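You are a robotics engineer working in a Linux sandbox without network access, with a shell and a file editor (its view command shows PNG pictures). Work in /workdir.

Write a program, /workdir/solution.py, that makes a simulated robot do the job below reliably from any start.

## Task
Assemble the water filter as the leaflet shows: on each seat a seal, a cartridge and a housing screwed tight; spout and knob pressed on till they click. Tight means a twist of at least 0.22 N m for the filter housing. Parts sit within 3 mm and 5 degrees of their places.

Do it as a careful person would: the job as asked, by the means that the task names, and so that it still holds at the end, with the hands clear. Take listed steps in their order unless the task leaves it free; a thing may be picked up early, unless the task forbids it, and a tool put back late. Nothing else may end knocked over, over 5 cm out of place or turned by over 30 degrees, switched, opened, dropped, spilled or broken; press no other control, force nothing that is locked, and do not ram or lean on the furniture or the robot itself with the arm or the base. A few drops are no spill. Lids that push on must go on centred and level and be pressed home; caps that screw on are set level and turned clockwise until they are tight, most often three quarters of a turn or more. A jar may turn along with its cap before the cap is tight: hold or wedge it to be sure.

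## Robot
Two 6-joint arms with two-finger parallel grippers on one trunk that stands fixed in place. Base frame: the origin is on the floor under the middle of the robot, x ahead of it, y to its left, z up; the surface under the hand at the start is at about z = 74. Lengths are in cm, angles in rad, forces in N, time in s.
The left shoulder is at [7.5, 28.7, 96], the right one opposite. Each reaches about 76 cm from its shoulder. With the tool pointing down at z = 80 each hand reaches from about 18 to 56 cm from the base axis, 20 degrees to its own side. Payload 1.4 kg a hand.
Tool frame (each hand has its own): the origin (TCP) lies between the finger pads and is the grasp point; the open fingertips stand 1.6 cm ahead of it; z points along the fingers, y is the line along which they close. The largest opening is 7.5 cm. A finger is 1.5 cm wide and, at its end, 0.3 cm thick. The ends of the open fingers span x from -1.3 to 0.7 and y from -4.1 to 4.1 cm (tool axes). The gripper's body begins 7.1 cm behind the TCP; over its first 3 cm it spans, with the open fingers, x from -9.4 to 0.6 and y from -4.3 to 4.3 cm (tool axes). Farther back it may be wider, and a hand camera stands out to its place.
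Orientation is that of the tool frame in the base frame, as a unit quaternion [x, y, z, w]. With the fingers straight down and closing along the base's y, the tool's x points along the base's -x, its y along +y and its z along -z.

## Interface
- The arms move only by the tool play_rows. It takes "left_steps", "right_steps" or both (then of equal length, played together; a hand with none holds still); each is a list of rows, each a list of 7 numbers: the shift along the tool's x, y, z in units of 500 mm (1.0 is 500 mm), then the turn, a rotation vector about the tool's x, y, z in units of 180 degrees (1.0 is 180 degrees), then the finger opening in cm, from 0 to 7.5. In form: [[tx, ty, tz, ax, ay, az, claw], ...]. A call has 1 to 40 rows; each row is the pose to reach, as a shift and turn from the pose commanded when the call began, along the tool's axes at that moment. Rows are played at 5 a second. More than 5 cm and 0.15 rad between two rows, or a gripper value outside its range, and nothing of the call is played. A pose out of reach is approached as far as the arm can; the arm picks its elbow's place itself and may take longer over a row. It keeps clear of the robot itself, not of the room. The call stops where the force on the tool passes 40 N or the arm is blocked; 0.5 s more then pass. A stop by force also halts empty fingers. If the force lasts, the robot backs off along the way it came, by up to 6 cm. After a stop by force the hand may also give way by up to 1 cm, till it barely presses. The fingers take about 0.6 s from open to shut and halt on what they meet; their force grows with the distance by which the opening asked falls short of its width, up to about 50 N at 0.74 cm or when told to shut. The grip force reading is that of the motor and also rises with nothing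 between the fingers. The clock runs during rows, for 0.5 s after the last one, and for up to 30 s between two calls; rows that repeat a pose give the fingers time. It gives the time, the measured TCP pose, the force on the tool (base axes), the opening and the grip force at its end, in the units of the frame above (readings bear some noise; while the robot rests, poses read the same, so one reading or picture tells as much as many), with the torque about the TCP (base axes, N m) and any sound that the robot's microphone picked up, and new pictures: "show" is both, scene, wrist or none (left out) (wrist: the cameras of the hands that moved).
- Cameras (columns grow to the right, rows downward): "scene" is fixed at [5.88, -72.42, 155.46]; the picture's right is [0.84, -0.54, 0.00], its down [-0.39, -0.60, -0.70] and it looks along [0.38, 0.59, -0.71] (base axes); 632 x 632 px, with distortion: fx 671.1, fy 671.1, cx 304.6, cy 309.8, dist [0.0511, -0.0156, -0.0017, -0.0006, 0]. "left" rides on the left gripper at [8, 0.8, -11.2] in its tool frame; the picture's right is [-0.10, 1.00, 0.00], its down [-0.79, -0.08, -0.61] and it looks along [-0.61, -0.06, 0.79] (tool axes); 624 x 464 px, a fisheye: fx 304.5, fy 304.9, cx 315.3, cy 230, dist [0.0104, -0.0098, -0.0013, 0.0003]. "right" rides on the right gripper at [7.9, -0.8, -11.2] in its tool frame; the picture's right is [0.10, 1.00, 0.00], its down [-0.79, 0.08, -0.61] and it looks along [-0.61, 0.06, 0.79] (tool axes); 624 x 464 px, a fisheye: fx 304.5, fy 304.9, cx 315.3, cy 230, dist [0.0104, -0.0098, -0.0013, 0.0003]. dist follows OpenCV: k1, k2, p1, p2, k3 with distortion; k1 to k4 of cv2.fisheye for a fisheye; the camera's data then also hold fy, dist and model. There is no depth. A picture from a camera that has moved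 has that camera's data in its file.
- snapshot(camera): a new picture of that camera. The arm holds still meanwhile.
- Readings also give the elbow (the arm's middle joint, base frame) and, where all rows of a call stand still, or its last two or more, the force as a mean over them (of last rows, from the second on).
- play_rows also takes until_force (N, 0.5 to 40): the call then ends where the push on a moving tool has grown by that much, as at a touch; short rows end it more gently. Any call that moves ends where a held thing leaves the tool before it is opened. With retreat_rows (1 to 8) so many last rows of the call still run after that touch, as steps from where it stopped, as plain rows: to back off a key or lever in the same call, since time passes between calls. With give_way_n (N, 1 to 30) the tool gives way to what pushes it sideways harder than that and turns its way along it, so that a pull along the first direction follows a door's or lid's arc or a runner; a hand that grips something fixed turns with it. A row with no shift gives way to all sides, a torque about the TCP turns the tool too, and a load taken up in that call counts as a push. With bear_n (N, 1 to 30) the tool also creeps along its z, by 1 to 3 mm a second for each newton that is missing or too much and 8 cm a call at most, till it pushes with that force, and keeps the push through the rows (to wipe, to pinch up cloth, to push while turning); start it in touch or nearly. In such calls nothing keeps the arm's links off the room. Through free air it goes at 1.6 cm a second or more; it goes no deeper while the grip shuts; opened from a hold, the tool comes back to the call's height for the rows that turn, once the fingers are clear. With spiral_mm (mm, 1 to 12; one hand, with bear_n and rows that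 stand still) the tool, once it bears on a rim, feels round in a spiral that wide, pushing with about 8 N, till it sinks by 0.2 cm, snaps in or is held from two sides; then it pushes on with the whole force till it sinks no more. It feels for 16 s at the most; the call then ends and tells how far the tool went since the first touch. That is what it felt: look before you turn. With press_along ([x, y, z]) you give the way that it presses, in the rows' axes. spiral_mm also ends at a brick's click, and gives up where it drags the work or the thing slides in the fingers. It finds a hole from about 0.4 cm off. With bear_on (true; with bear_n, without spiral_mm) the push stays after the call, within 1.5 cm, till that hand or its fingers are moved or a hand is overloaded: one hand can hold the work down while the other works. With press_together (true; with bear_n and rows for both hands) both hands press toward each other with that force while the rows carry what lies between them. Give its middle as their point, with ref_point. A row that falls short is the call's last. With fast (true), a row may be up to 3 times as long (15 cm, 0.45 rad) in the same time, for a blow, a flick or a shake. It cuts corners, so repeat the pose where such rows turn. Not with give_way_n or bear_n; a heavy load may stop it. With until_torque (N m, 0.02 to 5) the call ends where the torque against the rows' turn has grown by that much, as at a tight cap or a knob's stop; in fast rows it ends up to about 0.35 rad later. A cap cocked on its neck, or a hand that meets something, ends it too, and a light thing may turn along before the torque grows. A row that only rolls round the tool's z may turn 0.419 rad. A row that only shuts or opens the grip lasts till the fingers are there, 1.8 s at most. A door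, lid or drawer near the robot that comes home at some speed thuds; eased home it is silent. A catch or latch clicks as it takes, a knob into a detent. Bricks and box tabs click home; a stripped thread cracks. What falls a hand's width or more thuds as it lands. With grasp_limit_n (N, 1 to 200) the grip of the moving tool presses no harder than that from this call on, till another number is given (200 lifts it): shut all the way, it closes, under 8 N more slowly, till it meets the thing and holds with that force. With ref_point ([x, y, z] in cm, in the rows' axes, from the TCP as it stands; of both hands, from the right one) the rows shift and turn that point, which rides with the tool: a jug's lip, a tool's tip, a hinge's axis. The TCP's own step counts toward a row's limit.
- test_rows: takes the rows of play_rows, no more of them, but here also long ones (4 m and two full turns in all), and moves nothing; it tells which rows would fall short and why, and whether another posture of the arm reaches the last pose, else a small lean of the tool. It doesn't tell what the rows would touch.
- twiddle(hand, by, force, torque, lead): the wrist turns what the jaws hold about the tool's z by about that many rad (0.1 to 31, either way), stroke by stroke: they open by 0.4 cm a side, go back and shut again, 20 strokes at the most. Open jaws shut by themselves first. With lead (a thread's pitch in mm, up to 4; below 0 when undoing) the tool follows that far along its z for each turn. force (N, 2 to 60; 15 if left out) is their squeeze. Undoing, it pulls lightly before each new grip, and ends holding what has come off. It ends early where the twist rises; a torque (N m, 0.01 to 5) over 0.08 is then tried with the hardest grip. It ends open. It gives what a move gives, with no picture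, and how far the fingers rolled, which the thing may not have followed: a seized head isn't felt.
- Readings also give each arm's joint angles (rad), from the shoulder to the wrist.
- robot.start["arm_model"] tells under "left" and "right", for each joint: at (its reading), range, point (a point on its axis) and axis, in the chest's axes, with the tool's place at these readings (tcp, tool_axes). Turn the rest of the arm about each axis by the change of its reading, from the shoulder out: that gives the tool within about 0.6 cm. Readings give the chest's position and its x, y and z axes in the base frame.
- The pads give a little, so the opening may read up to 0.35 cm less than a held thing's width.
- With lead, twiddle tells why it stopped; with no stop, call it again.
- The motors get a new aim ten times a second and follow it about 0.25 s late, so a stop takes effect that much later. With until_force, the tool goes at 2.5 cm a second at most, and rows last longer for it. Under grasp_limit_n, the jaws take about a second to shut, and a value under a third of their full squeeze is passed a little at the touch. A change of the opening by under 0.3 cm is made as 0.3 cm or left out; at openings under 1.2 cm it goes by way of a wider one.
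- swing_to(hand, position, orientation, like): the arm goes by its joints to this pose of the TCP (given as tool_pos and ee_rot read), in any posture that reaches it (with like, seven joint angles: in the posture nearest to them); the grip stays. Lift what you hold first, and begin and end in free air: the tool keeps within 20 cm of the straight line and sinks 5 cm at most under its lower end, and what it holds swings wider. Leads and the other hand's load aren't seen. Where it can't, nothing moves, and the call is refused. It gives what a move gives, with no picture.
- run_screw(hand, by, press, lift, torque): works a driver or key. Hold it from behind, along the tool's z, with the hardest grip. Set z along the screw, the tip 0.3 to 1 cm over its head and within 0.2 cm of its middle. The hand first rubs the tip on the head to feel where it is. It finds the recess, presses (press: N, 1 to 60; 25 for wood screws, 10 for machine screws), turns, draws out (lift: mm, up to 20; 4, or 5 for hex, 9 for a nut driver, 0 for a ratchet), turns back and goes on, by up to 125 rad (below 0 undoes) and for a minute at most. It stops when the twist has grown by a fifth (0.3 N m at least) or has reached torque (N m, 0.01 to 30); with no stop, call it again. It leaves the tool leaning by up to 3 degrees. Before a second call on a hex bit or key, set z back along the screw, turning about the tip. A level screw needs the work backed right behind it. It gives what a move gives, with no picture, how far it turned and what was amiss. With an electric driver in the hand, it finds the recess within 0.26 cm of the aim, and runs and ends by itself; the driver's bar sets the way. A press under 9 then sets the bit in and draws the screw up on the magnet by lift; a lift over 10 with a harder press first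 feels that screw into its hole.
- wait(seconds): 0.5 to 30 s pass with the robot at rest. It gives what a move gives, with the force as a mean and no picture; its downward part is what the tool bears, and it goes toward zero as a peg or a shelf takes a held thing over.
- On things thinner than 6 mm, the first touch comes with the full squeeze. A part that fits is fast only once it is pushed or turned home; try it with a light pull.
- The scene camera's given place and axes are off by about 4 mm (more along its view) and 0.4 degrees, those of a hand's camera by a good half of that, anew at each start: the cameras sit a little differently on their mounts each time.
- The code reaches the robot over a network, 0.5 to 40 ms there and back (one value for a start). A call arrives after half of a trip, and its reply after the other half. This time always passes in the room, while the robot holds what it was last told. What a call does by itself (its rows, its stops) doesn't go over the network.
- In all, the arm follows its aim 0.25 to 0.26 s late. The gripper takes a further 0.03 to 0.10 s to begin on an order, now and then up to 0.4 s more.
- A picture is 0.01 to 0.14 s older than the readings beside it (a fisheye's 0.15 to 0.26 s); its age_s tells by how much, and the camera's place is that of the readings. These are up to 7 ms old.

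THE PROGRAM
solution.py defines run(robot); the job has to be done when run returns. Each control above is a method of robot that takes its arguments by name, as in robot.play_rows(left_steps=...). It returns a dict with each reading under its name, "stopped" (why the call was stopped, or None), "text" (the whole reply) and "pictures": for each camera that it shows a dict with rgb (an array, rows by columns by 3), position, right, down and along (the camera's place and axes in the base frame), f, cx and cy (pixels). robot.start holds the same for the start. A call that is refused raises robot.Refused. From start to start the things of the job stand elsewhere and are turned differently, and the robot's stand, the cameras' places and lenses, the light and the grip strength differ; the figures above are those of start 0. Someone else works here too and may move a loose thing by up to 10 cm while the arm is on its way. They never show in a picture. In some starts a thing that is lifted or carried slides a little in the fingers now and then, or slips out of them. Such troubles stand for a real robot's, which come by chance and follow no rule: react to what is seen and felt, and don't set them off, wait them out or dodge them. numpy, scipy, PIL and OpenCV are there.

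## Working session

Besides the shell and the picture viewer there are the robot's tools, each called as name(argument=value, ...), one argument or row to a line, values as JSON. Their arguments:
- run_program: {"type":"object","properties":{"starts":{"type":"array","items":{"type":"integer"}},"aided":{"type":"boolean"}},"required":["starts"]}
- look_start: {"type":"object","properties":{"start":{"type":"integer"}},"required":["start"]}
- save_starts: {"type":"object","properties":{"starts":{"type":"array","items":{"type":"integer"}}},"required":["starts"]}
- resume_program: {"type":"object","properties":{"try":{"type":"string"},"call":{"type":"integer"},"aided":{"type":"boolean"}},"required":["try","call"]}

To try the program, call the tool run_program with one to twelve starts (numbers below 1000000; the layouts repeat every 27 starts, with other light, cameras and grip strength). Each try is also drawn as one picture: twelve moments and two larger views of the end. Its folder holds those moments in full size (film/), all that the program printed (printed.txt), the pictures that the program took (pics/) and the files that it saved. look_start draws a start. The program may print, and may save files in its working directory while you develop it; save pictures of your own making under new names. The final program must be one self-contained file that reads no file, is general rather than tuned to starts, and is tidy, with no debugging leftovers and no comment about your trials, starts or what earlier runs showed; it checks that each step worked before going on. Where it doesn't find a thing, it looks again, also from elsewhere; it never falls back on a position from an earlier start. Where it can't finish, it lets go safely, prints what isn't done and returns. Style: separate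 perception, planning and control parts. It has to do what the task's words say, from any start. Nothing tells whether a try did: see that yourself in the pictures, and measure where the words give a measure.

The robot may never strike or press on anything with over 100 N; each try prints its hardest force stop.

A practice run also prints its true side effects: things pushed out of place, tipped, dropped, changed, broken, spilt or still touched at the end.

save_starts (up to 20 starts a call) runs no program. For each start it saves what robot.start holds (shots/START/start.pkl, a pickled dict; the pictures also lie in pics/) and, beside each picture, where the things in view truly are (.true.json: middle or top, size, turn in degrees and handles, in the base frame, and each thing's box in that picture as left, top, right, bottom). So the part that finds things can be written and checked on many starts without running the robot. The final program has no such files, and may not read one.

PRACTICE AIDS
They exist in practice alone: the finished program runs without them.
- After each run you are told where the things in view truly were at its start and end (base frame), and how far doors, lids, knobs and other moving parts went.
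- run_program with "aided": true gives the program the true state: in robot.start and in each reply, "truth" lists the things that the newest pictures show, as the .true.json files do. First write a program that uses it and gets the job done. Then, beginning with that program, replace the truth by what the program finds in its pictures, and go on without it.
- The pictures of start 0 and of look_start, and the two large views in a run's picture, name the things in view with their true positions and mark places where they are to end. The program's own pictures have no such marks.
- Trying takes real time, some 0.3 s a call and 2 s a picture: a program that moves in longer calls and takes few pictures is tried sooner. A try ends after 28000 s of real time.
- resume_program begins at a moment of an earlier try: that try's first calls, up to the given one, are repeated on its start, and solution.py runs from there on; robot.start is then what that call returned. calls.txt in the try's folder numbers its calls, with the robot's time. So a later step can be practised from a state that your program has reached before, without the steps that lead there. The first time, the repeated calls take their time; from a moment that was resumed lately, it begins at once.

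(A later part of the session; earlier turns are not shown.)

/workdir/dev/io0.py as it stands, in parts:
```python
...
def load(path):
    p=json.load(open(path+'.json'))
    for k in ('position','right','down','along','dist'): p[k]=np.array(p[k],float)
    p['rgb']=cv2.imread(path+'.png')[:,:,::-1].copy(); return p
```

```bash
cd /workdir; cat dev/xlib.py | cut -c1-260; for i in 7 8 15 17; do echo "--- x$i"; cat dev/x$i.py | cut -c1-240; done
```

```text
import pickle,time,sys,os
np.set_printoptions(precision=2,suppress=True,linewidth=200)
LOG=[];OUT=open('out.txt','w')
def say(*a): print(' '.join(' '.join(str(x).split()).replace('[ ','[').replace(' ]',']') for x in a),file=OUT,flush=True)
class Hand:
    def __init__(s,robot,side):
        s.robot=robot;s.side=side;s.m=ArmModel(robot.start,side);s.r=robot.start;s.aim=s.m.motor_state(s.r);s.open=robot.start[side+'_opening'] if robot.start['time'] else 7.5;s.open=min(s.open,7.5)
    @property
    def q(s): return s.m.motor_state(s.r)
    @property
    def T(s): return s.m.tool(s.q)
    def note(s,r,tag,n=0):
        s.r=r;k=s.side
        say(len(LOG)+1,tag,k[0],'t%.1f'%r['time'],n,'p',s.T[:3,3],'dr',np.degrees(rotvec(s.T[:3,:3]@s.m.tool(s.aim)[:3,:3].T)).round(1),'dp',s.T[:3,3]-s.m.tool(s.aim)[:3,3],'F',np.round(r.get(k+'_mean force',r[k+'_contact_force']),1),np.array(r[k+'_ft_torque']
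        extra=[l for l in r['text'].split('\n') if not l.startswith(('left_','right_','chest','time','pictures','stopped','left joints','right joints'))]
        if extra: say('   ',extra)
        LOG.append(dict(side=k,tag=tag,open=s.open,aim=s.aim.copy(),r={x:r[x] for x in r if x!='pictures'},par=s.m.parameters,pics={c:{x:y for x,y in p.items() if x!='rgb'} for c,p in (r.get('pictures') or {}).items()}))
        for c,p in (r.get('pictures') or {}).items(): cv2.imwrite('c%03d_%s.png'%(len(LOG),c),p['rgb'][:,:,::-1])
    def play(s,qs,opens=None,tag='',**kw):
        qs=np.array(qs)
        for i in range(0,len(qs),40):
            D=inv(s.m.nominal.tool(s.aim))@s.m.nominal.tool(qs[i:i+40])
            o=np.broadcast_to(s.open if opens is None else opens,len(qs))[i:i+40]
            k=dict(kw)
            if i+40<len(qs): k.pop('show',None)
            r=s.robot.play_rows(**{s.side+'_steps':np.c_[D[:,:3,3]/50,rotvec(D[:,:3,:3])/np.pi,o].tolist()},**k)
            s.aim=qs[i:i+40][-1].copy();s.open=float(o[-1]);s.note(r,tag,len(D))
            if r['stopped'] or 'out of reach' in r['text']: s.aim=s.q;LOG[-1]['after']=s.aim.copy();break
        return r
    def jpath(s,q1,step=3.5,ang=.12,q0=None):
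        q0=s.aim if q0 is None else q0
        for n in range(1,300):
            qs=q0+(q1-q0)*np.arange(n+1)[:,None]/n;T=s.m.nominal.tool(qs);D=inv(T[:-1])@T[1:]
            if norm(D[:,:3,3]).max()<step and norm(rotvec(D[:,:3,:3])).max()<ang: return list(qs[1:])
    def ik(s,T):
        q,m=s.m.solve(T)
        if np.min(m)<0: say('UNREACHABLE',T[...,:3,3],m,q)
        return q
    def lpath(s,T,step=2,ang=.1):
        A=s.m.tool(s.aim);d,a=gap(A,T);return list(s.ik(between(A,T,int(max(d/step,a/ang))+1)))
    def go(s,T,hold=1,**kw):
        P=s.jpath(s.ik(T));return s.play(P+[P[-1]]*hold,**kw)
    def line(s,T,step=2,hold=1,**kw):
        P=s.lpath(T,step);return s.play(P+[P[-1]]*hold,**kw)
    def grip(s,o,**kw): return s.play([s.aim]*2,o,**kw)
    def view(s,target,dist,elev,az,up=0.2,roll=0):
        d=rz(az*DEG)@np.array([np.cos(elev*DEG),0,-np.sin(elev*DEG)]);right=rz(az*DEG)@Y
        return pose(np.c_[right,np.cross(d,right),d]@rz(roll*DEG)@rx(-up),np.array(target)-dist*d)@inv(s.m.mount)
    def force(s,F,M=(0,0,0),point=None,q=None):
        q=s.q if q is None else q
        return s.m.nominal.jacobian(q,s.m.nominal.tool(q)[:3,3]+(0 if point is None else point-s.m.tool(q)[:3,3])).T@np.r_[F,M]/STIFFNESS
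def dump(): pickle.dump(LOG,open('log.pkl','wb'))
def thing(r,name): return [t for t in r.get('truth',[]) if name in t['name']]
GP=np.array([[0,4,1.6],[0,-4,1.6],[10,2,-11],[10,-2,-11],[8,0,-9],[-9.4,6,-6],[-9.4,-6,-6],[0,6,-6],[0,-6,-6],[-9,0,-17],[0,0,-17]])
def safe(T,bx):
    P=apply(T,GP);return P[...,2].min()>84 and P[...,0].max()<bx+14 and P[...,0].min()>19
def calibrate(a,B,n=5):
    sg=1 if a.side=='right' else -1;c=B[:3,3]+3*Z;rng=np.random.default_rng(2);k=0;mask=open_mask(a.side)
    while k<n:
        T=a.view(c+[0,rng.uniform(-5,5),0],rng.uniform(22,32),rng.uniform(25,80),sg*[20,90,20,-20,50,0][k]+rng.uniform(-25,25),rng.uniform(.25,.5),rng.uniform(-20,20))
        q,m=a.m.solve(T)
        if m<.08 or not safe(T,c[0]) or not safe(a.m.tool(np.array(a.jpath(q)[-8:])),c[0]+2): continue
        r=a.go(T,hold=2,show='wrist',tag='cal');k+=1
        v=View(r['pictures'][a.side]);M=inv(a.m.camera(a.q))@B
        M,nn,fr,H=track(v,coarse(v,M,mask) if k<3 else M,mask)
        W=np.linalg.cholesky(np.linalg.inv(np.linalg.inv(H)*1.+np.diag([.002]*3+[.06]*3)**2)).T
        if fr>.7 and not os.environ.get('FAKE'): a.m.sightings.append((a.q,B@inv(M),W));a.m.calibrate()
        say('  fit',nn,fr,np.degrees(a.m.parameters[:8]),a.m.parameters[8:15],a.m.parameters[18:])
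def true_base(robot):
    b=thing(robot.start,'base')[0];return pose(rz(b['yaw']*DEG),b['centre'][:2]+[74.5])@pose(p=[1,0,0])
SG=np.array([1,1,-1,1,1,1])
def dith(q,amp=2.2,n=6,hold=2): return [q+SG*DEAD_BAND*amp*(1-i/n)*(-1)**i for i in range(n)]+[q]*hold
def settle(a,T=None,step=2,**kw):
    P=[] if T is None else a.lpath(T,step)
    return a.play(P+dith(P[-1] if P else a.aim),**kw)
def orient(side,p,tilt,az=0,roll=0):
    b=np.arctan2(p[1]-(30 if side=='left' else -30),p[0]-6)+az*DEG
    return rz(b)@ry(-tilt*DEG)@DOWN@rz(roll*DEG)
def tell(r,*names):
    for n in names:
        for t in thing(r,n):
            if n!='sealing' or t['centre'] not in ([31.3,0.1,75.8],[32.7,-8.3,75.8],[34.1,-16.6,75.8]): say('      T',t['name'],t['centre'],'yaw',t['yaw'],'tilt',t.get('tilt'))
def restore(robot,run,call):
    s=int(run.split('start')[1]);st=pickle.load(open('/workdir/shots/%d/start.pkl'%s,'rb'));LOG[:]=pickle.load(open('/workdir/runs/%s/log.pkl'%run,'rb'))[:call]
    now=robot.start;class_=type('R',(),dict(start=st));H=[]
    for k in SIDES:
        h=Hand(class_,k);h.robot=robot;h.r=now;l=[x for x in LOG if x['side']==k and 'aim' in x]
        if l: h.aim=l[-1].get('after',l[-1]['aim']);h.m.set_parameters(l[-1]['par']+.3*np.eye(21)[10]*(run=='007_start21'));h.open=l[-1]['open']
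        H.append(h)
    return H

def base21(): return pose(rz(-91*DEG),[47,-4,74.5])@pose(p=[1,0,0])
def obs(a,*names):
    r=a.robot.snapshot(camera=a.side);LOG.append(dict(side='x'));cv2.imwrite('c%03d_obs.png'%len(LOG),r['pictures'][a.side]['rgb'][:,:,::-1]);say(len(LOG),'obs');tell(r,*names)
from functools import partial
def vw(a,r=None):
    r=r or a.r;q=a.m.motor_state(r);C=a.m.camera(q);T=a.m.tool(q);v=View(r['pictures'][a.side],C,[apply(inv(C)@T,h) for h in gripper_hulls(r[a.side+'_opening'])]);v.tool=T;return v
def seebase(v,B,hidden=None):
    F=fit_pose([v],base_body_outline,B,[.02]*3+[.5]*3,(10,6),v.camera,hidden);F=fit_pose([v],base_outline,F.pose,[.02]*3+[.5]*3,(4,3,2),v.camera,hidden)
    say('  base sup %.2f vis %.2f'%(F.support,F.in_view),F.pose[:3,3]-B[:3,3],np.degrees(rotvec(F.pose[:3,:3]@B[:3,:3].T)));return F.pose
def inhand(v,f,grip,spread=(.15,.15,.15,.4,.4,.4),ws=(12,8,5,3,2)):
    H=v.tool@grip
    if ws[0]>8:
        fr=v.tool@pose(p=[0,0,1.2]);H,sc=best_of(v,f,H,variations(H,fr,(.26,.52,0,.6,.3,.6),(.087,.087,1,.3,.3,.3)),4);ws=(6,4,3,2)
    F=fit_pose([v],f,H,spread,ws,v.tool);g=inv(v.tool)@F.pose
    say('  held sup %.2f vis %.2f'%(F.support,F.in_view),'p',g[:3,3],'ax',g[:3,2],'moved',g[:3,3]-grip[:3,3],'%.1f'%np.degrees(norm(g[:3,2]-grip[:3,2])),'world',F.pose[:3,3]);return g
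def aligned(T,grip,P):
    "tool pose near T that puts the held part's axis and origin at P"
    H=T@grip;T=turned(T,turn_onto(H[:3,2],P[:3,2]),H[:3,3]);return shifted(T,P[:3,3]-H[:3,3])
def rel(Bs,v,g): H=inv(Bs)@v.tool@g;say('  in base',H[:3,3],np.degrees(H[:2,2]).round(1));return H
def tipgrasp(R,p,depth): return pose(R,p)@pose(p=[0,0,depth-1.6])
def press(a,q,F,M=(0,0,0),point=None,hold=3,**kw):
    P=a.jpath(q+a.force(F,M,point,q),1.5,.06);return a.play(P+[P[-1]]*hold,**kw)
# world from truth
KINDS={c:cartridge(c) for c in CARTRIDGES}
def world_of(T):
    W=[]
    for t in T:
        n=t['name'];c=np.array(t['centre']);Rz=rz(t['yaw']*DEG)
        if 'filter base' in n: W.append(Thing(BASE,pose(Rz,[c[0],c[1],74.5])@pose(p=X)))
        elif 'rest' in n: W.append(Thing(SEAL_REST,pose(Rz,[c[0],c[1],74])))
        elif 'holder' in n: W.append(Thing(HOLDER,pose(Rz,[c[0],c[1],74])))
        elif 'sealing' in n: W.append(Thing(SEAL,pose(Rz,c-.23*Z)))
        elif 'knob' in n: W.append(Thing(KNOB,pose(Rz,c-.92*Z)))
        elif 'cartridge' in n: W.append(Thing(KINDS[n.split()[0]],pose(Rz,c-3.78*Z)))
        elif 'housing' in n: W.append(Thing(HOUSING,pose(Rz@ry(t['tilt']*DEG),c)@pose(p=-5*Z)))
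    return W
def solids_of(W,*skip): return FURNITURE+[s for t in W if t not in skip for s in t.solids]
def wrench(a,point):
    J=a.m.true.jacobian(a.q+a.m.error(a.q),point);return np.linalg.solve(J.T,STIFFNESS*(a.aim-a.q))
def lean(G): return np.degrees(np.arctan2(G[0,2],-G[2,2]))
def truth21():
    sys.path.insert(0,'/workdir/dev');import truth;return truth.truth(21)
--- x7
def look(a,c,dist,elev,az,up=.35):
    for d in np.arange(dist,45,1.):
        for da in (0,-15,15,-30,30):
            T=a.view(c,d,elev,az+da,up)
            if a.m.solve(T)[1]>.05 and apply(T,GP)[:,2].min()>83.5:
                P=a.jpath(a.ik(T));say('look',d,az+da);return a.play(P+[P[-1]]*2,show='wrist',tag='look')
    say('no view',c,elev,az)
def run(robot):
  try:
    B=base21();L,R=restore(robot,'007_start21',14)
    L.go(pose(DOWN,[35,20,100]))
    look(L,[45,34.5,77],16,45,0);look(L,[46,34.5,77],16,40,60);look(L,[62,18,78],16,35,0);look(L,[62,18,78],16,55,-30)
    L.go(pose(DOWN,[25,45,98]))
    look(R,[36,-41,75],16,80,0,.3);look(R,[36,-41,75],16,50,-60);look(R,[36,-30,77],16,60,0);look(R,[36,-30,77],16,60,70);look(R,[59,-26,77],16,45,0);look(R,[59,-26,77],16,50,-40);look(R,[47,-18,78],14,35,10)
  finally: dump()
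--- x8
def run(robot):
  try:
    B=base21();L,R=restore(robot,'007_start21',14)
    seat=apply(B,[[-2.7,0,3.1]])[0]
    T=R.view(seat+Z,34,22,85,.45);R.go(T,tag='obs')
    for p,sx,roll in (([32.7,-8.3,75.6],-2.7,-25),([31.3,.1,75.6],-11.5,-30)):
        P=pose(p=p);Rg=orient('left',p,15,roll=roll);G0=pose(Rg,p+2.62*Rg[:,1]-.2*Z)@pose(p=[-.3,0,-1.6])
        L.go(shifted(G0,11*Z),opens=1.4);settle(L,shifted(G0,2.5*Z),show='wrist',tag='pre');v=vw(L)
        F=fit_pose([v],seal_outline,P,[.01]*3+[.5]*3,(12,8,5,3,2));say('ring',F.pose[:3,3]-p,F.support);G0=shifted(G0,F.pose[:3,3]-p)
        settle(L,G0,1,tag='at');L.play([L.aim]*2,0,grasp_limit_n=12,tag='pinch');g=inv(L.T)@F.pose
        r=L.line(shifted(G0,4*Z),hold=2,show='wrist',tag='lift');tell(r,'sealing');g=inhand(vw(L),seal_outline,g)
        L.line(shifted(G0,9*Z))
        seat=apply(B,[[sx,0,3.1]])[0];T=pose(orient('left',seat,15),seat)
        def target(Bs,off,h,tilt=10):
            H=T@g;out=unit((T[:3,3]-H[:3,3])*[1,1,0]);ax=Z*np.cos(tilt*DEG)-out*np.sin(tilt*DEG)
            A=aligned(T,g,pose(turn_onto(Z,ax),apply(Bs,[sx,0,NECK_TOP])+off*out))
            low=apply(A,[[.65,0,1.6],[-.65,0,1.6]])[:,2].min();return shifted(A,(h+apply(Bs,[sx,0,NECK_TOP])[2]-low)*Z)
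        L.go(target(B,-.4,6));r=settle(L,target(B,-.4,2.4),show='wrist',tag='above');v=vw(L);Bs=seebase(v,B);g=inhand(v,seal_outline,g,ws=(6,4,3,2));rel(Bs,v,g)
        r=settle(L,target(Bs,-.4,.5),1,show='wrist',tag='down');v=vw(L);Bs=seebase(v,B);rel(Bs,v,inhand(v,seal_outline,g,ws=(6,4,3,2)));tell(r,'sealing')
        r=settle(L,target(Bs,.3,.05),.2,show='wrist',tag='pull');v=vw(L);Bs=seebase(v,B);rel(Bs,v,inhand(v,seal_outline,g,ws=(6,4,3,2)));tell(r,'sealing')
        obs(R)
        r=L.play([L.aim]*2,1.4,show='wrist',tag='open');tell(r,'sealing');r=L.line(shifted(L.m.tool(L.aim),8*Z),show='wrist',tag='off');tell(r,'sealing');say('seat',seat)
  finally: dump()
--- x15
def run(robot):
  try:
    B=base21();L,R=restore(robot,'019_start21',188)
    R.play(R.jpath(R.q));R.grip(7);R.line(R.m.tool(R.aim)@pose(p=-6*Z));R.go(R.view(apply(B,KNOB_STEM),30,25,80,.45))
    f=knob_outline;p=np.array([49.2,34.9,74]);P=pose(p=p);G0=pose(rz(10*DEG),p)@across(1.25,45,.45)
    L.go(shifted(G0,17*Z),opens=4.6);settle(L,G0@pose(p=[0,0,-4]),show='wrist',tag='pre');v=vw(L)
    F=fit_pose([v],f,P,[.01]*3+[.5,.5,.2],(12,8,5,3,2));say('knob',F.pose[:3,3]-p,F.support);G0=shifted(G0,F.pose[:3,3]-p)
    settle(L,G0,1,tag='at');L.play([L.aim]*2,0,grasp_limit_n=200,tag='grip');g=inv(L.T)@F.pose
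    r=L.line(shifted(G0,4*Z),hold=2,show='wrist',tag='lift');tell(r,'knob');g=inhand(vw(L),f,g,(.05,.05,.05,.3,.3,.3),ws=(8,6,4,3,2))
    L.line(shifted(G0,17*Z));T=pose(rz(-42*DEG),apply(B,KNOB_STEM))@across(1.15,45,.55)
    at=lambda Bs,h:aligned(T,g,Bs@pose(p=[*KNOB_STEM[:2],h]))
    L.go(shifted(at(B,14),-8*X));L.line(at(B,8));Bs=B
    for h in (5.6,5.3,4.6,4.0):
        r=settle(L,at(Bs,h),1,show='wrist',tag='above');v=vw(L);Bs=seebase(v,B);g=inhand(v,f,g,(.03,.03,.03,.2,.2,.2),ws=(6,4,3,2));rel(Bs,v,g);tell(r,'knob')
    obs(R);q=L.q
    for F in (3,6,9,12,14):
        r=press(L,q,-F*Z,tag='press %d'%F,show='wrist');say('   z',apply(inv(Bs)@L.T@g,0*X));tell(r,'knob')
        if r['stopped']: break
    press(L,L.q,0*Z);L.grip(4.5);r=L.line(L.m.tool(L.aim)@pose(p=[0,0,-6]),show='wrist');tell(r,'knob');obs(R)
    L.line(shifted(L.m.tool(L.aim),[-6,6,10]));L.go(pose(DOWN,[25,45,98]))
  finally: dump()
--- x17
def run(robot):
  try:
    B=base21();L,R=restore(robot,'021_start21',205);q=L.q
    def ramp(F,n,hold,back,tag):
        d=L.force(F,q=q);P=[q+d*i/n for i in list(range(1,n+1))+[n]*hold+(list(range(n-1,-1,-1)) if back else [])]
        r=L.play(P,tag=tag,show='wrist');tell(r,'knob');return r
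    out=unit((L.T[:3,3]-L.m.true.origin)*[1,1,0])
    r=ramp(-22*Z+0*out,12,1,1,'plain 22 and back')
    if 'heard' not in r:
        L.play(L.jpath(q));r=ramp(-24*Z+8*out,10,1,1,'out 24 and back')
    L.play(L.jpath(q))
    for F in (20,30):
        r=L.play([q]*10,bear_n=F,press_along=(L.T[:3,:3].T@-Z).tolist(),tag='bear %d'%F,show='wrist');tell(r,'knob');L.aim=L.q;q=L.q
  finally: dump()
```

View /workdir/start0/pics/000_scene.png

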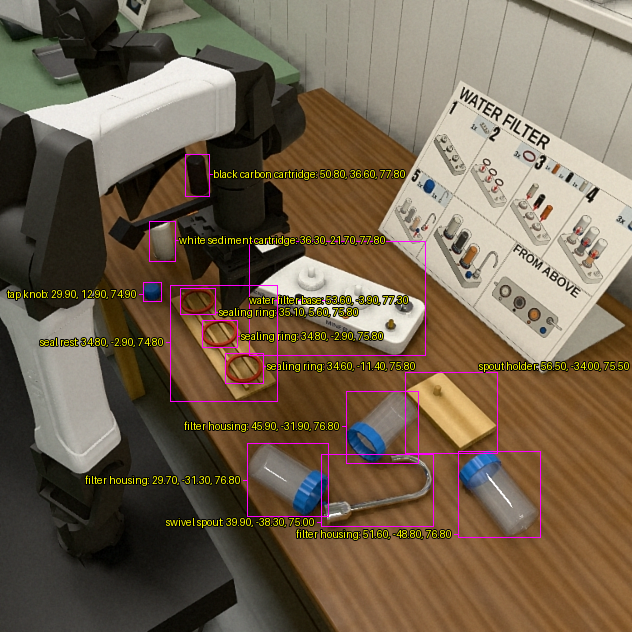

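```bash
cd /workdir; for i in 9 11 12 13 14 18; do echo "--- x$i"; cat dev/x$i.py | cut -c1-230 | grep -v -E "^(def run|  try|  finally)"; done; ls runs; sed -n 1,200p runs/024_start21/out.txt | cut -c1-200 | tail -30
```

```text
--- x9
    B=base21();L,R=restore(robot,'013_start21',41)
    R.go(pose(DOWN,[25,-45,98]))
    # nudge
    seat=apply(B,[-11.5,0,3.1]);d=unit([.6,-.4,0]);Rg=rz(np.arctan2(d[1],d[0]))@ry(-10*DEG)@DOWN
    Rg=orient('left',seat,15);say('y',Rg[:,1],d)
    L.go(tipgrasp(Rg,seat+5.1*d+6*Z,0),opens=0);settle(L,tipgrasp(Rg,seat+5.1*d+.4*Z,0));r=settle(L,tipgrasp(Rg,seat+3.55*d+.4*Z,0),.3,show='wrist',tag='nudge');tell(r,'sealing')
    r=L.line(tipgrasp(Rg,seat+4*d+9*Z,0),show='wrist');tell(r,'sealing')
    p=np.array([34.1,-16.6,75.6]);sx=6.1
    P=pose(p=p);Rg=rz(-80*DEG)@ry(-40*DEG)@DOWN;G0=pose(Rg,p+2.75*Rg[:,1]-.4*Z+.3*(rz(-80*DEG)@X))@pose(p=[-.65,0,-1.6])
    L.go(shifted(G0,11*Z),opens=1.3);settle(L,shifted(G0,2.5*Z),show='wrist',tag='pre');v=vw(L)
    F=fit_pose([v],seal_outline,P,[.01]*3+[.5]*3,(12,8,5,3,2));say('ring',F.pose[:3,3]-p,F.support);G0=shifted(G0,F.pose[:3,3]-p)
    settle(L,G0,1,tag='at');L.play([L.aim]*2,0,grasp_limit_n=12,tag='pinch');g=inv(L.T)@F.pose
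    r=L.line(shifted(G0,4*Z),hold=2,show='wrist',tag='lift');tell(r,'sealing');g=inhand(vw(L),seal_outline,g)
    L.line(shifted(G0,9*Z))
    seat=apply(B,[[sx,0,3.1]])[0];T=pose(orient('left',seat,40),seat)
    def target(Bs,off,h,tilt=11):
        H=T@g;out=unit((T[:3,3]-H[:3,3])*[1,1,0]);out=T[:3,1];ax=Z*np.cos(tilt*DEG)-out*np.sin(tilt*DEG)
        A=aligned(T,g,pose(turn_onto(Z,ax),apply(Bs,[sx,0,NECK_TOP])+off*out))
        low=apply(A,[[.65,0,1.6],[-.65,0,1.6]])[:,2].min();return shifted(A,(h+apply(Bs,[sx,0,NECK_TOP])[2]-low)*Z)
    L.go(target(B,-.4,6));r=settle(L,target(B,-.4,2.4),show='wrist',tag='above');v=vw(L);Bs=seebase(v,B);g=inhand(v,seal_outline,g,ws=(6,4,3,2));rel(Bs,v,g)
    r=settle(L,target(Bs,-.4,.2),1,show='wrist',tag='down');v=vw(L);Bs=seebase(v,B);rel(Bs,v,inhand(v,seal_outline,g,ws=(6,4,3,2)));tell(r,'sealing')
    r=settle(L,target(Bs,.3,.0),.2,show='wrist',tag='pull');v=vw(L);Bs=seebase(v,B);rel(Bs,v,inhand(v,seal_outline,g,ws=(6,4,3,2)));tell(r,'sealing')
    r=L.play([L.aim]*2,1.3,tag='open');r=L.line(shifted(L.m.tool(L.aim),10*Z),show='wrist',tag='off');tell(r,'sealing');say('seat',seat)
    # cartridge
    R.go(R.view(apply(B,[-2.7,0,5]),34,22,85,.45))
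    f=partial(cartridge_outline,'black');p=np.array([42.5,34.4,74]);P=pose(p=p);G0=tipgrasp(orient('left',p,33),p+6*Z,1.2)
    L.go(shifted(G0,14*Z),opens=6);settle(L,G0@pose(p=[0,0,-4]),show='wrist',tag='pre');v=vw(L)
    F=fit_pose([v],f,P,[.01]*3+[.5,.5,.2],(12,8,5,3,2));say('cart',F.pose[:3,3]-p,F.support);G0=shifted(G0,F.pose[:3,3]-p)
    settle(L,G0,1,tag='at');L.play([L.aim]*2,0,grasp_limit_n=30,tag='grip');g=inv(L.T)@F.pose
    r=L.line(shifted(G0,4*Z),hold=2,show='wrist',tag='lift');tell(r,'black');g=inhand(vw(L),f,g)
    L.line(shifted(G0,12*Z));seat=apply(B,[-2.7,0,3.1]);T=pose(orient('left',seat,33),seat)
    at=lambda Bs,h:aligned(T,g,Bs@pose(p=[-2.7,0,h]))
    L.go(at(B,11));Bs=B
    for h in (7,6.5):
        r=settle(L,at(Bs,h),show='wrist',tag='above');v=vw(L);Bs=seebase(v,B);g=inhand(v,f,g,ws=(6,4,3,2));rel(Bs,v,g);tell(r,'black')
    obs(R)
    r=settle(L,at(Bs,4.3),.4,show='wrist',tag='down');v=vw(L);Bs=seebase(v,B);g=inhand(v,f,g,ws=(6,4,3,2));rel(Bs,v,g);tell(r,'black')
    obs(R);q=L.q
    for F in (5,10,15,20):
        r=press(L,q,-F*Z,tag='press %d'%F);say('   z',apply(inv(Bs)@L.T@g,0*X))
    press(L,L.q,0*Z);L.grip(5.5);r=L.line(L.m.tool(L.aim)@pose(p=[0,0,-8]),show='wrist');tell(r,'black');obs(R)
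--- x11
    B=base21();L,R=restore(robot,'015_start21',101);f=housing_outline
    P=pose(p=[46.8,-2.8,79.1+.25]);G=lambda P,az:P@pose(rz(az*DEG))@across(7.5,45,1.3)
    az=60
    R.line(shifted(R.m.tool(R.aim),6*Z));R.go(shifted(G(P,az)@pose(p=-4.5*Z),4*Z),opens=7.3);settle(R,G(P,az)@pose(p=-4.5*Z),show='wrist',tag='pre');v=vw(R);Bs=seebase(v,B)
    F=fit_pose([v],f,P,[.01,.01,.01,.5,.5,.3],(8,5,3,2));say('h',apply(inv(Bs),F.pose[:3,3]),F.support);P=F.pose
    settle(R,G(P,az),1,tag='at',show='wrist');R.play([R.aim]*2,0,grasp_limit_n=30,tag='grip');gr=inv(R.T)@P
    T=G(P,az);at=lambda Bs,z:aligned(T,gr,Bs@pose(p=[-2.7,0,z]))
    for z in (5.4,5.0,4.5,4.0,3.4):
        r=settle(R,at(Bs,z),.5,show='wrist',tag='down');v=vw(R);Bs=seebase(v,B);gr=inhand(v,f,gr,(.03,.03,.03,.2,.2,.2),ws=(6,4,3,2));rel(Bs,v,gr);tell(r,'housing');say('  W',wrench(R,R.T[:3,3]))
    obs(L)
    T=R.m.tool(R.aim);c=apply(Bs,[-2.7,0,5])
    for k in range(1,5):
        Ts=[turned(T,rz(-(20*(k-1)+i*5)*DEG),c) for i in (1,2,3,4,4)]
        r=R.play(R.ik(np.array(Ts)),tag='turn',show='wrist');tell(r,'housing');say('  W',wrench(R,R.T[:3,3]))
    obs(L)
--- x12
    B=base21();L,R=restore(robot,'016_start21',117)
    R.play(R.jpath(R.q));r=R.grip(7,show='wrist');Bs=seebase(vw(R),B);P=Bs@pose(p=[-2.7,0,4.3]);P=pose(p=P[:3,3])
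    G=lambda az:P@pose(rz(az*DEG))@across(7.5,45,1.3)
    arc=lambda a,b,st:R.ik(np.array([G(x) for x in np.linspace(a,b,int(abs(a-b)/st)+1)[1:]]))
    az=-20
    for stroke in range(5):
        r=R.play(list(arc(az,75,7))+dith(R.ik(G(75))),show='wrist',tag='back');az=75
        R.play([R.aim]*2,0,grasp_limit_n=12,tag='grip')
        for k in range(4):
            r=R.play(arc(az,az-25,4),tag='turn',show='wrist' if k%2 or abs(R.r['right_ft_torque'][2])>.15 else 'none');tell(r,'housing');az-=25
        tight=abs(r['right_ft_torque'][2])>.2
        R.grip(7)
        if tight: break
    obs(L)
--- x13
    B=base21();L,R=restore(robot,'017_start21',155)
    P=pose(p=apply(B,[-2.7,0,4.1])+[-.1,0,.16])
    G=lambda az:P@pose(rz(az*DEG))@across(7.5,45,1.3)
    arc=lambda a,b,st:list(R.ik(np.array([G(x) for x in np.linspace(a,b,int(abs(a-b)/st)+1)[1:]])))
    az=-25
    for stroke in range(9):
        R.play(arc(az,85,7.5)+[R.ik(G(85))],tag='back')
        R.play([R.aim]*2,0,grasp_limit_n=12,tag='grip')
        r=R.play(arc(85,-25,7),tag='turn',show='wrist',until_torque=.25);tell(r,'housing')
        if r['stopped'] or abs(r['right_ft_torque'][2])>.25: break
        R.grip(7)
    H=R.T;az=np.degrees(np.arctan2(H[1,2],H[0,2]));say('az',az)
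    for k in range(6):
        if az<-35: break
        r=R.play(arc(az,az-4,2)+[R.ik(G(az-4))]*2,tag='more',show='wrist');az-=4;tell(r,'housing')
--- x14
    B=base21();L,R=restore(robot,'019_start21',188)
    P=pose(p=apply(B,[-2.7,0,3.6])+[-.1,0,.16])
    G=lambda az:P@pose(rz(az*DEG))@across(7.5,45,1.3)
    arc=lambda a,b,st:list(R.ik(np.array([G(x) for x in np.linspace(a,b,int(abs(a-b)/st)+2)[1:]])))
    az=30
    for F in (200,):
        R.grip(7);R.play(arc(az,50,7.5)+dith(R.ik(G(50))),tag='back');az=50
        R.play([R.aim]*2,0,grasp_limit_n=F,tag='grip')
        for k in range(6):
            r=R.play(arc(az,az-4,2)+[R.ik(G(az-4))]*2,tag='more',show='wrist');az-=4;tell(r,'housing')
    R.play(R.jpath(R.q));R.grip(7);R.line(R.m.tool(R.aim)@pose(p=-6*Z));R.go(R.view(apply(B,KNOB_STEM),30,25,75,.45))
    # knob
    f=knob_outline;p=np.array([49.2,34.9,74]);P=pose(p=p);G0=pose(rz(10*DEG),p)@across(1.15,45,.55)
    L.go(shifted(G0,17*Z),opens=4.6);settle(L,G0@pose(p=[0,0,-4]),show='wrist',tag='pre');v=vw(L)
    F=fit_pose([v],f,P,[.01]*3+[.5,.5,.2],(12,8,5,3,2));say('knob',F.pose[:3,3]-p,F.support);G0=shifted(G0,F.pose[:3,3]-p)
    settle(L,G0,1,tag='at');L.play([L.aim]*2,0,grasp_limit_n=200,tag='grip');g=inv(L.T)@F.pose
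    r=L.line(shifted(G0,4*Z),hold=2,show='wrist',tag='lift');tell(r,'knob');g=inhand(vw(L),f,g,(.05,.05,.05,.3,.3,.3),ws=(8,6,4,3,2))
    L.line(shifted(G0,17*Z));T=pose(rz(-42*DEG),apply(B,KNOB_STEM))@across(1.15,45,.55)
    at=lambda Bs,h:aligned(T,g,Bs@pose(p=[*KNOB_STEM[:2],h]))
    L.go(shifted(at(B,14),-8*X));L.line(at(B,8));Bs=B
    for h in (5.6,5.2,4.6,4.2):
        r=settle(L,at(Bs,h),1,show='wrist',tag='above');v=vw(L);Bs=seebase(v,B);g=inhand(v,f,g,(.03,.03,.03,.2,.2,.2),ws=(6,4,3,2));rel(Bs,v,g);tell(r,'knob')
    obs(R);q=L.q
    for F in (4,8,12,16,20,24):
        r=press(L,q,-F*Z,tag='press %d'%F,show='wrist');say('   z',apply(inv(Bs)@L.T@g,0*X));tell(r,'knob')
        if r['stopped']: break
    press(L,L.q,0*Z);L.grip(4.5);r=L.line(L.m.tool(L.aim)@pose(p=[0,0,-6]),show='wrist');tell(r,'knob');obs(R)
--- x18
    B=base21();L,R=restore(robot,'022_start21',231);f=spout_outline
    P=pose(rz(-93*DEG)@ry(93.5*DEG)@rz(90*DEG),[34.07-.54,-33.2-.1,75.25+.09]);P=turned(P,rz(.6*DEG),P[:3,3])
    for turn in (90,-90):
        g=across(5.3,65,.55,turn)
        if (P@g)[2,2]<0: break
    G0=P@g;R.go(shifted(G0,12*Z),opens=3);settle(R,G0@pose(p=-4*Z),show='wrist',tag='pre');v=vw(R);fr=pose(p=apply(P,5*Z))
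    P,sc=best_of(v,f,P,variations(P,fr,(0,0,.07,1,1,0),(1,1,.035,.2,.2,1)),3);F=fit_pose([v],f,P,[.01,.01,.05,.4,.4,.1],(4,3,2),fr);say('spout',F.pose[:3,3],F.support,F.in_view);G0=F.pose@g
    settle(R,G0,1,tag='at');R.play([R.aim]*2,0,grasp_limit_n=200,tag='grip');gr=inv(R.T)@F.pose
    r=R.line(shifted(G0,4*Z),hold=2,show='wrist',tag='lift');tell(r,'swivel');gr=inhand(vw(R),f,gr,(.03,.03,.03,.2,.2,.2),ws=(6,4,3,2))
    R.line(shifted(G0,18*Z));T=pose(rz(10*DEG),apply(B,SPOUT_STUB))@across(5.3,65,.55)
    at=lambda Bs,h:aligned(T,gr,Bs@pose(p=[*SPOUT_STUB[:2],h]))
    L.go(L.view(apply(B,SPOUT_STUB),45,25,-60,.45))
    R.go(shifted(at(B,14),-6*Y));R.line(at(B,9));Bs=B
    for h in (6.4,6.0,5.0,4.2,3.4):
        r=settle(R,at(Bs,h),1,show='wrist',tag='above');v=vw(R);Bs=seebase(v,B);rel(Bs,v,gr);rel(Bs,v,inhand(v,f,gr,(.03,.03,.03,.2,.2,.2),ws=(6,4,3,2)));tell(r,'swivel')
    obs(L,'swivel');q=R.q
    for F in (6,10,14,18,22,26):
        d=R.force(-F*Z,q=q,point=apply(Bs,SPOUT_STUB));n=max(len(R.jpath(q+d,3,.07,q)),3)
        r=R.play([q+d*i/n for i in list(range(1,n+1))+[n]+list(range(n-1,-1,-1))+[0]],tag='ramp %d'%F,show='wrist');tell(r,'swivel')
        if 'heard' in r or r['stopped']: break
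    obs(L,'swivel');T=R.m.tool(R.aim);c=apply(Bs,SPOUT_STUB)
    for k in range(1,4):
        r=R.play(R.ik(np.array([turned(T,rz((15*(k-1)+i*5)*DEG),c) for i in (1,2,3,3)])),tag='swivel',show='wrist');tell(r,'swivel')
003_start21
004_start21
005_start16
005_start2
005_start6
006_start21
007_start21
008_start21
009_start21
010_start21
011_start21
012_start21
013_start21
014_start21
015_start21
016_start21
017_start21
018_start21
019_start21
020_start21
021_start21
022_start21
023_start21
024_start21
025_start12
025_start13
025_start17
025_start18
025_start19
025_start22
025_start25
025_start26
025_start3
025_start7
025_start8
025_start9
base sup 0.28 vis 0.59 [-0.35 0. 0.16] [1.5 -1.16 -0.48]
in base [13.47 2.63 3.84] [-1. -0.2]
held sup 0.39 vis 0.35 p [4.97 -0.26 3.52] ax [-0.91 -0.01 -0.42] moved [-0.03 -0.03 0.04] 0.6 world [48.9 -18.66 78.19]
in base [13.5 2.69 3.84] [-1.5 -0.5]
T swivel spout [48.4, -16.0, 86.4] yaw 101.0 tilt 1
246 obs
T swivel spout [48.4, -16.0, 86.4] yaw 101.0 tilt 1
247 ramp 6 r t556.6 8 p [47.6 -18.59 84.19] dr [0.1 -0. 0.2] dp [0.02 -0.06 0.04] F [-3.3 -1.4 2.6] [0.1 0.12 -0.02] o 0.78 60.5  
 ['stops so far: 1']
T swivel spout [48.4, -16.0, 86.4] yaw 101.0 tilt 1
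248 ramp 10 r t559.6 12 p [47.62 -18.57 84.14] dr [0.4 0.1 0.2] dp [0.04 -0.04 0.] F [-3.2 -1. 3.3] [0.11 0.23 -0.03] o 0.78 60.3  
 ['stops so far: 1']
T swivel spout [48.4, -16.0, 86.3] yaw 101.0 tilt 0
249 ramp 14 r t563.3 16 p [47.64 -18.57 84.12] dr [0.2 0.2 0.3] dp [0.07 -0.04 -0.02] F [-3.1 -1.5 3.6] [0.17 0.28 0.] o 0.78 60.0  
 ['stops so far: 1']
T swivel spout [48.5, -16.0, 86.3] yaw 101.0 tilt 0
250 ramp 18 r t567.9 20 p [47.6 -18.68 84.] dr [0.4 0.4 0.] dp [0.02 -0.15 -0.15] F [-3.9 -1.3 6.4] [0.13 0.55 0.] o 0.78 59.4  [('heard', 'snap')]
 ['heard: snap', 'stops so far: 1']
T swivel spout [48.4, -16.1, 86.2] yaw 101.0 tilt 0
251 obs
T swivel spout [48.4, -16.1, 86.2] yaw 101.0 tilt 0
252 swivel r t569.3 4 p [47.71 -18.94 84.01] dr [0.3 0.5 -0.9] dp [0.15 -0.18 -0.13] F [-0.4 0.8 -0.9] [0.3 -0.1 -0.2] o 0.78 60.6  
 ['stops so far: 1']
T swivel spout [48.4, -16.1, 86.2] yaw 101.0 tilt 0
253 swivel r t570.7 4 p [47.8 -19.15 83.99] dr [-0.1 1. -1.] dp [0.2 -0.17 -0.15] F [-0.1 0.6 0.4] [0.25 -0.01 -0.12] o 0.78 60.3  
 ['stops so far: 1']
T swivel spout [48.4, -16.1, 86.2] yaw 101.0 tilt 0
254 swivel r t572.0 4 p [47.94 -19.45 83.93] dr [-0.6 1. -1.1] dp [0.23 -0.27 -0.21] F [0. 1.9 -1.3] [0.27 0.16 -0.11] o 0.78 60.4  
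 ['stops so far: 1']
T swivel spout [48.4, -16.1, 86.2] yaw 101.0 tilt 0
```

```bash
cd /workdir; for r in 018 019; do grep -E " (turn|more) " runs/${r}_start21/out.txt | awk '{ $1=$1; print }' | sed -E 's/p \[[^]]*\] dr/dr/' | cut -c1-170 | tail -16; done; grep -h -o -E "stopped[^]]*" runs/0*/out.txt | sort | uniq -c | head; python3 - <<E
import pickle,glob,collections
c=collections.Counter()
for f in glob.glob('/workdir/runs/0[012]*/log.pkl'):
    for l in pickle.load(open(f,'rb')):
        r=l.get('r')
        if r and r.get('stopped'): c[r['stopped'][:150]]+=1
        if r and r.get('heard'): c['H '+repr(r['heard'])]+=1
print(c)
E
```

```text
158 turn r t364.2 15 dr [0.2 -0.2 0.9] dp [0.07 0.02 0.31] F [0.9 -0.5 0.1] [-0.35 0.04 0.05] o 5.48 11.7
162 turn r t375.6 15 dr [0.1 -0. 1.1] dp [-0.01 0.19 0.29] F [-0.5 -4.1 -0.6] [-0.19 0.28 0.09] o 5.48 14.9
166 turn r t386.2 15 dr [0.1 -0.1 1.] dp [0.13 0.04 0.22] F [-1.5 -2.2 -0.3] [-0.29 0.16 0.02] o 5.51 14.7
170 turn r t397.6 15 dr [0.1 -0. 0.7] dp [0.11 -0.03 0.22] F [-3.2 -3.9 -0.4] [-0.18 0.04 0.05] o 5.52 15.1
174 turn r t407.8 15 dr [0.1 -0.5 35.7] dp [0.06 -0.05 0.28] F [0.9 1.8 0.4] [0.06 0.12 -0.1] o 5.57 8.8 stopped in row 11 (right hand): the torque grew by the amount ask
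175 more r t409.2 4 dr [0.1 -0.2 2.3] dp [-0.03 0.12 0.24] F [-1.6 -2.5 -0.2] [-0.07 0.01 0.25] o 5.57 8.8
176 more r t410.5 4 dr [0.2 0.1 1.7] dp [-0.11 0.12 0.21] F [-2.1 -3.5 0.3] [0.08 0.01 0.17] o 5.56 8.6
177 more r t412.4 4 dr [0.2 0.1 1.4] dp [0.02 0.11 0.24] F [-1.6 -2.4 0.4] [-0.1 0.04 0.08] o 5.52 11.0
178 more r t413.8 4 dr [0.3 -0.3 1.8] dp [0.1 0.14 0.25] F [-0.3 -2.1 0.2] [0.02 0.02 0.19] o 5.47 8.9
179 more r t415.1 4 dr [-0.2 -0.1 2.2] dp [0.06 0.14 0.28] F [-0.7 -3.7 0.2] [-0.18 0.14 0.19] o 5.5 9.9
180 more r t416.5 4 dr [-0.2 0.5 2.4] dp [-0.05 0.14 0.29] F [-1.5 -2.9 0.5] [-0.17 0.19 0.27] o 5.54 12.6
184 more r t424.6 4 dr [-0.5 -0.1 3.2] dp [-0.13 -0.01 -0.11] F [2.4 -0.8 1.6] [-0.1 -0.05 0.35] o 5.54 21.4
185 more r t425.9 4 dr [-0.2 -0.1 2.6] dp [-0.06 0.12 -0.08] F [2.8 -0.5 2.4] [0.04 0.18 0.38] o 5.53 20.9
186 more r t427.8 4 dr [0.2 -0.4 2.] dp [0.09 0.24 -0.06] F [2.8 -0. 0.2] [0.07 0.09 0.32] o 5.48 21.0
187 more r t429.7 4 dr [0.1 -0.5 3.3] dp [0.16 0.3 -0.06] F [3.5 -0.4 0.2] [0.04 -0.04 0.48] o 5.45 23.7
188 more r t431.1 4 dr [-0.2 -0.7 4.3] dp [0.16 0.29 -0.03] F [2.4 -2.1 1.6] [0.08 -0.14 0.6] o 5.46 24.4
      1 stopped in row 11 (right hand): the torque grew by the amount asked; the commanded pose is now the measured one 
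      1 stopped in row 2 (left hand): the force on the tool changed by as much as was asked; the commanded pose now lies on the row's line, as far along as the tool got 
      1 stopped in row 2 (left hand): the force on the tool changed by as much as was asked; the commanded pose now lies on the row's line, as far along as the tool got"
      1 stopped in row 5 (left hand): the arm was blocked; the commanded pose is now the measured one 
      2 stopped in row 6 (left hand): the arm was blocked (hand on something outside); the commanded pose is now the measured one 
      1 stopped in row 6 (left hand): the arm was blocked (hand on something outside); the commanded pose is now the measured one'
      1 stopped in row 6 (left hand): the force on the tool passed its limit at 40 N (the readings are from after the stop); the commanded pose is now the measured one 
      1 stopped in row 9 (left hand): the force on the tool changed by as much as was asked; the commanded pose now lies on the row's line, as far along as the tool got 
      1 stopped in row 9 (left hand): the force on the tool changed by as much as was asked; the commanded pose now lies on the row's line, as far along as the tool got"
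Counter({'stopped in row 11 (right hand): the torque grew by the amount asked; the commanded pose is now the measured one': 7, "H 'snap'": 4, 'stopped in row 5 (left hand): the arm was blocked; the commanded pose is now the measured one': 3, 'stopped in row 6 (left hand): the arm was blocked (hand on something outside); the commanded pose is now the measured one': 2, 'stopped in row 6 (left hand): the force on the tool passed its limit at 40 N (the readings are from after the stop); the commanded pose is now the mea': 1, "stopped in row 2 (left hand): the force on the tool changed by as much as was asked; the commanded pose now lies on the row's line, as far along as th": 1, "stopped in row 9 (left hand): the force on the tool changed by as much as was asked; the commanded pose now lies on the row's line, as far along as th": 1})
```

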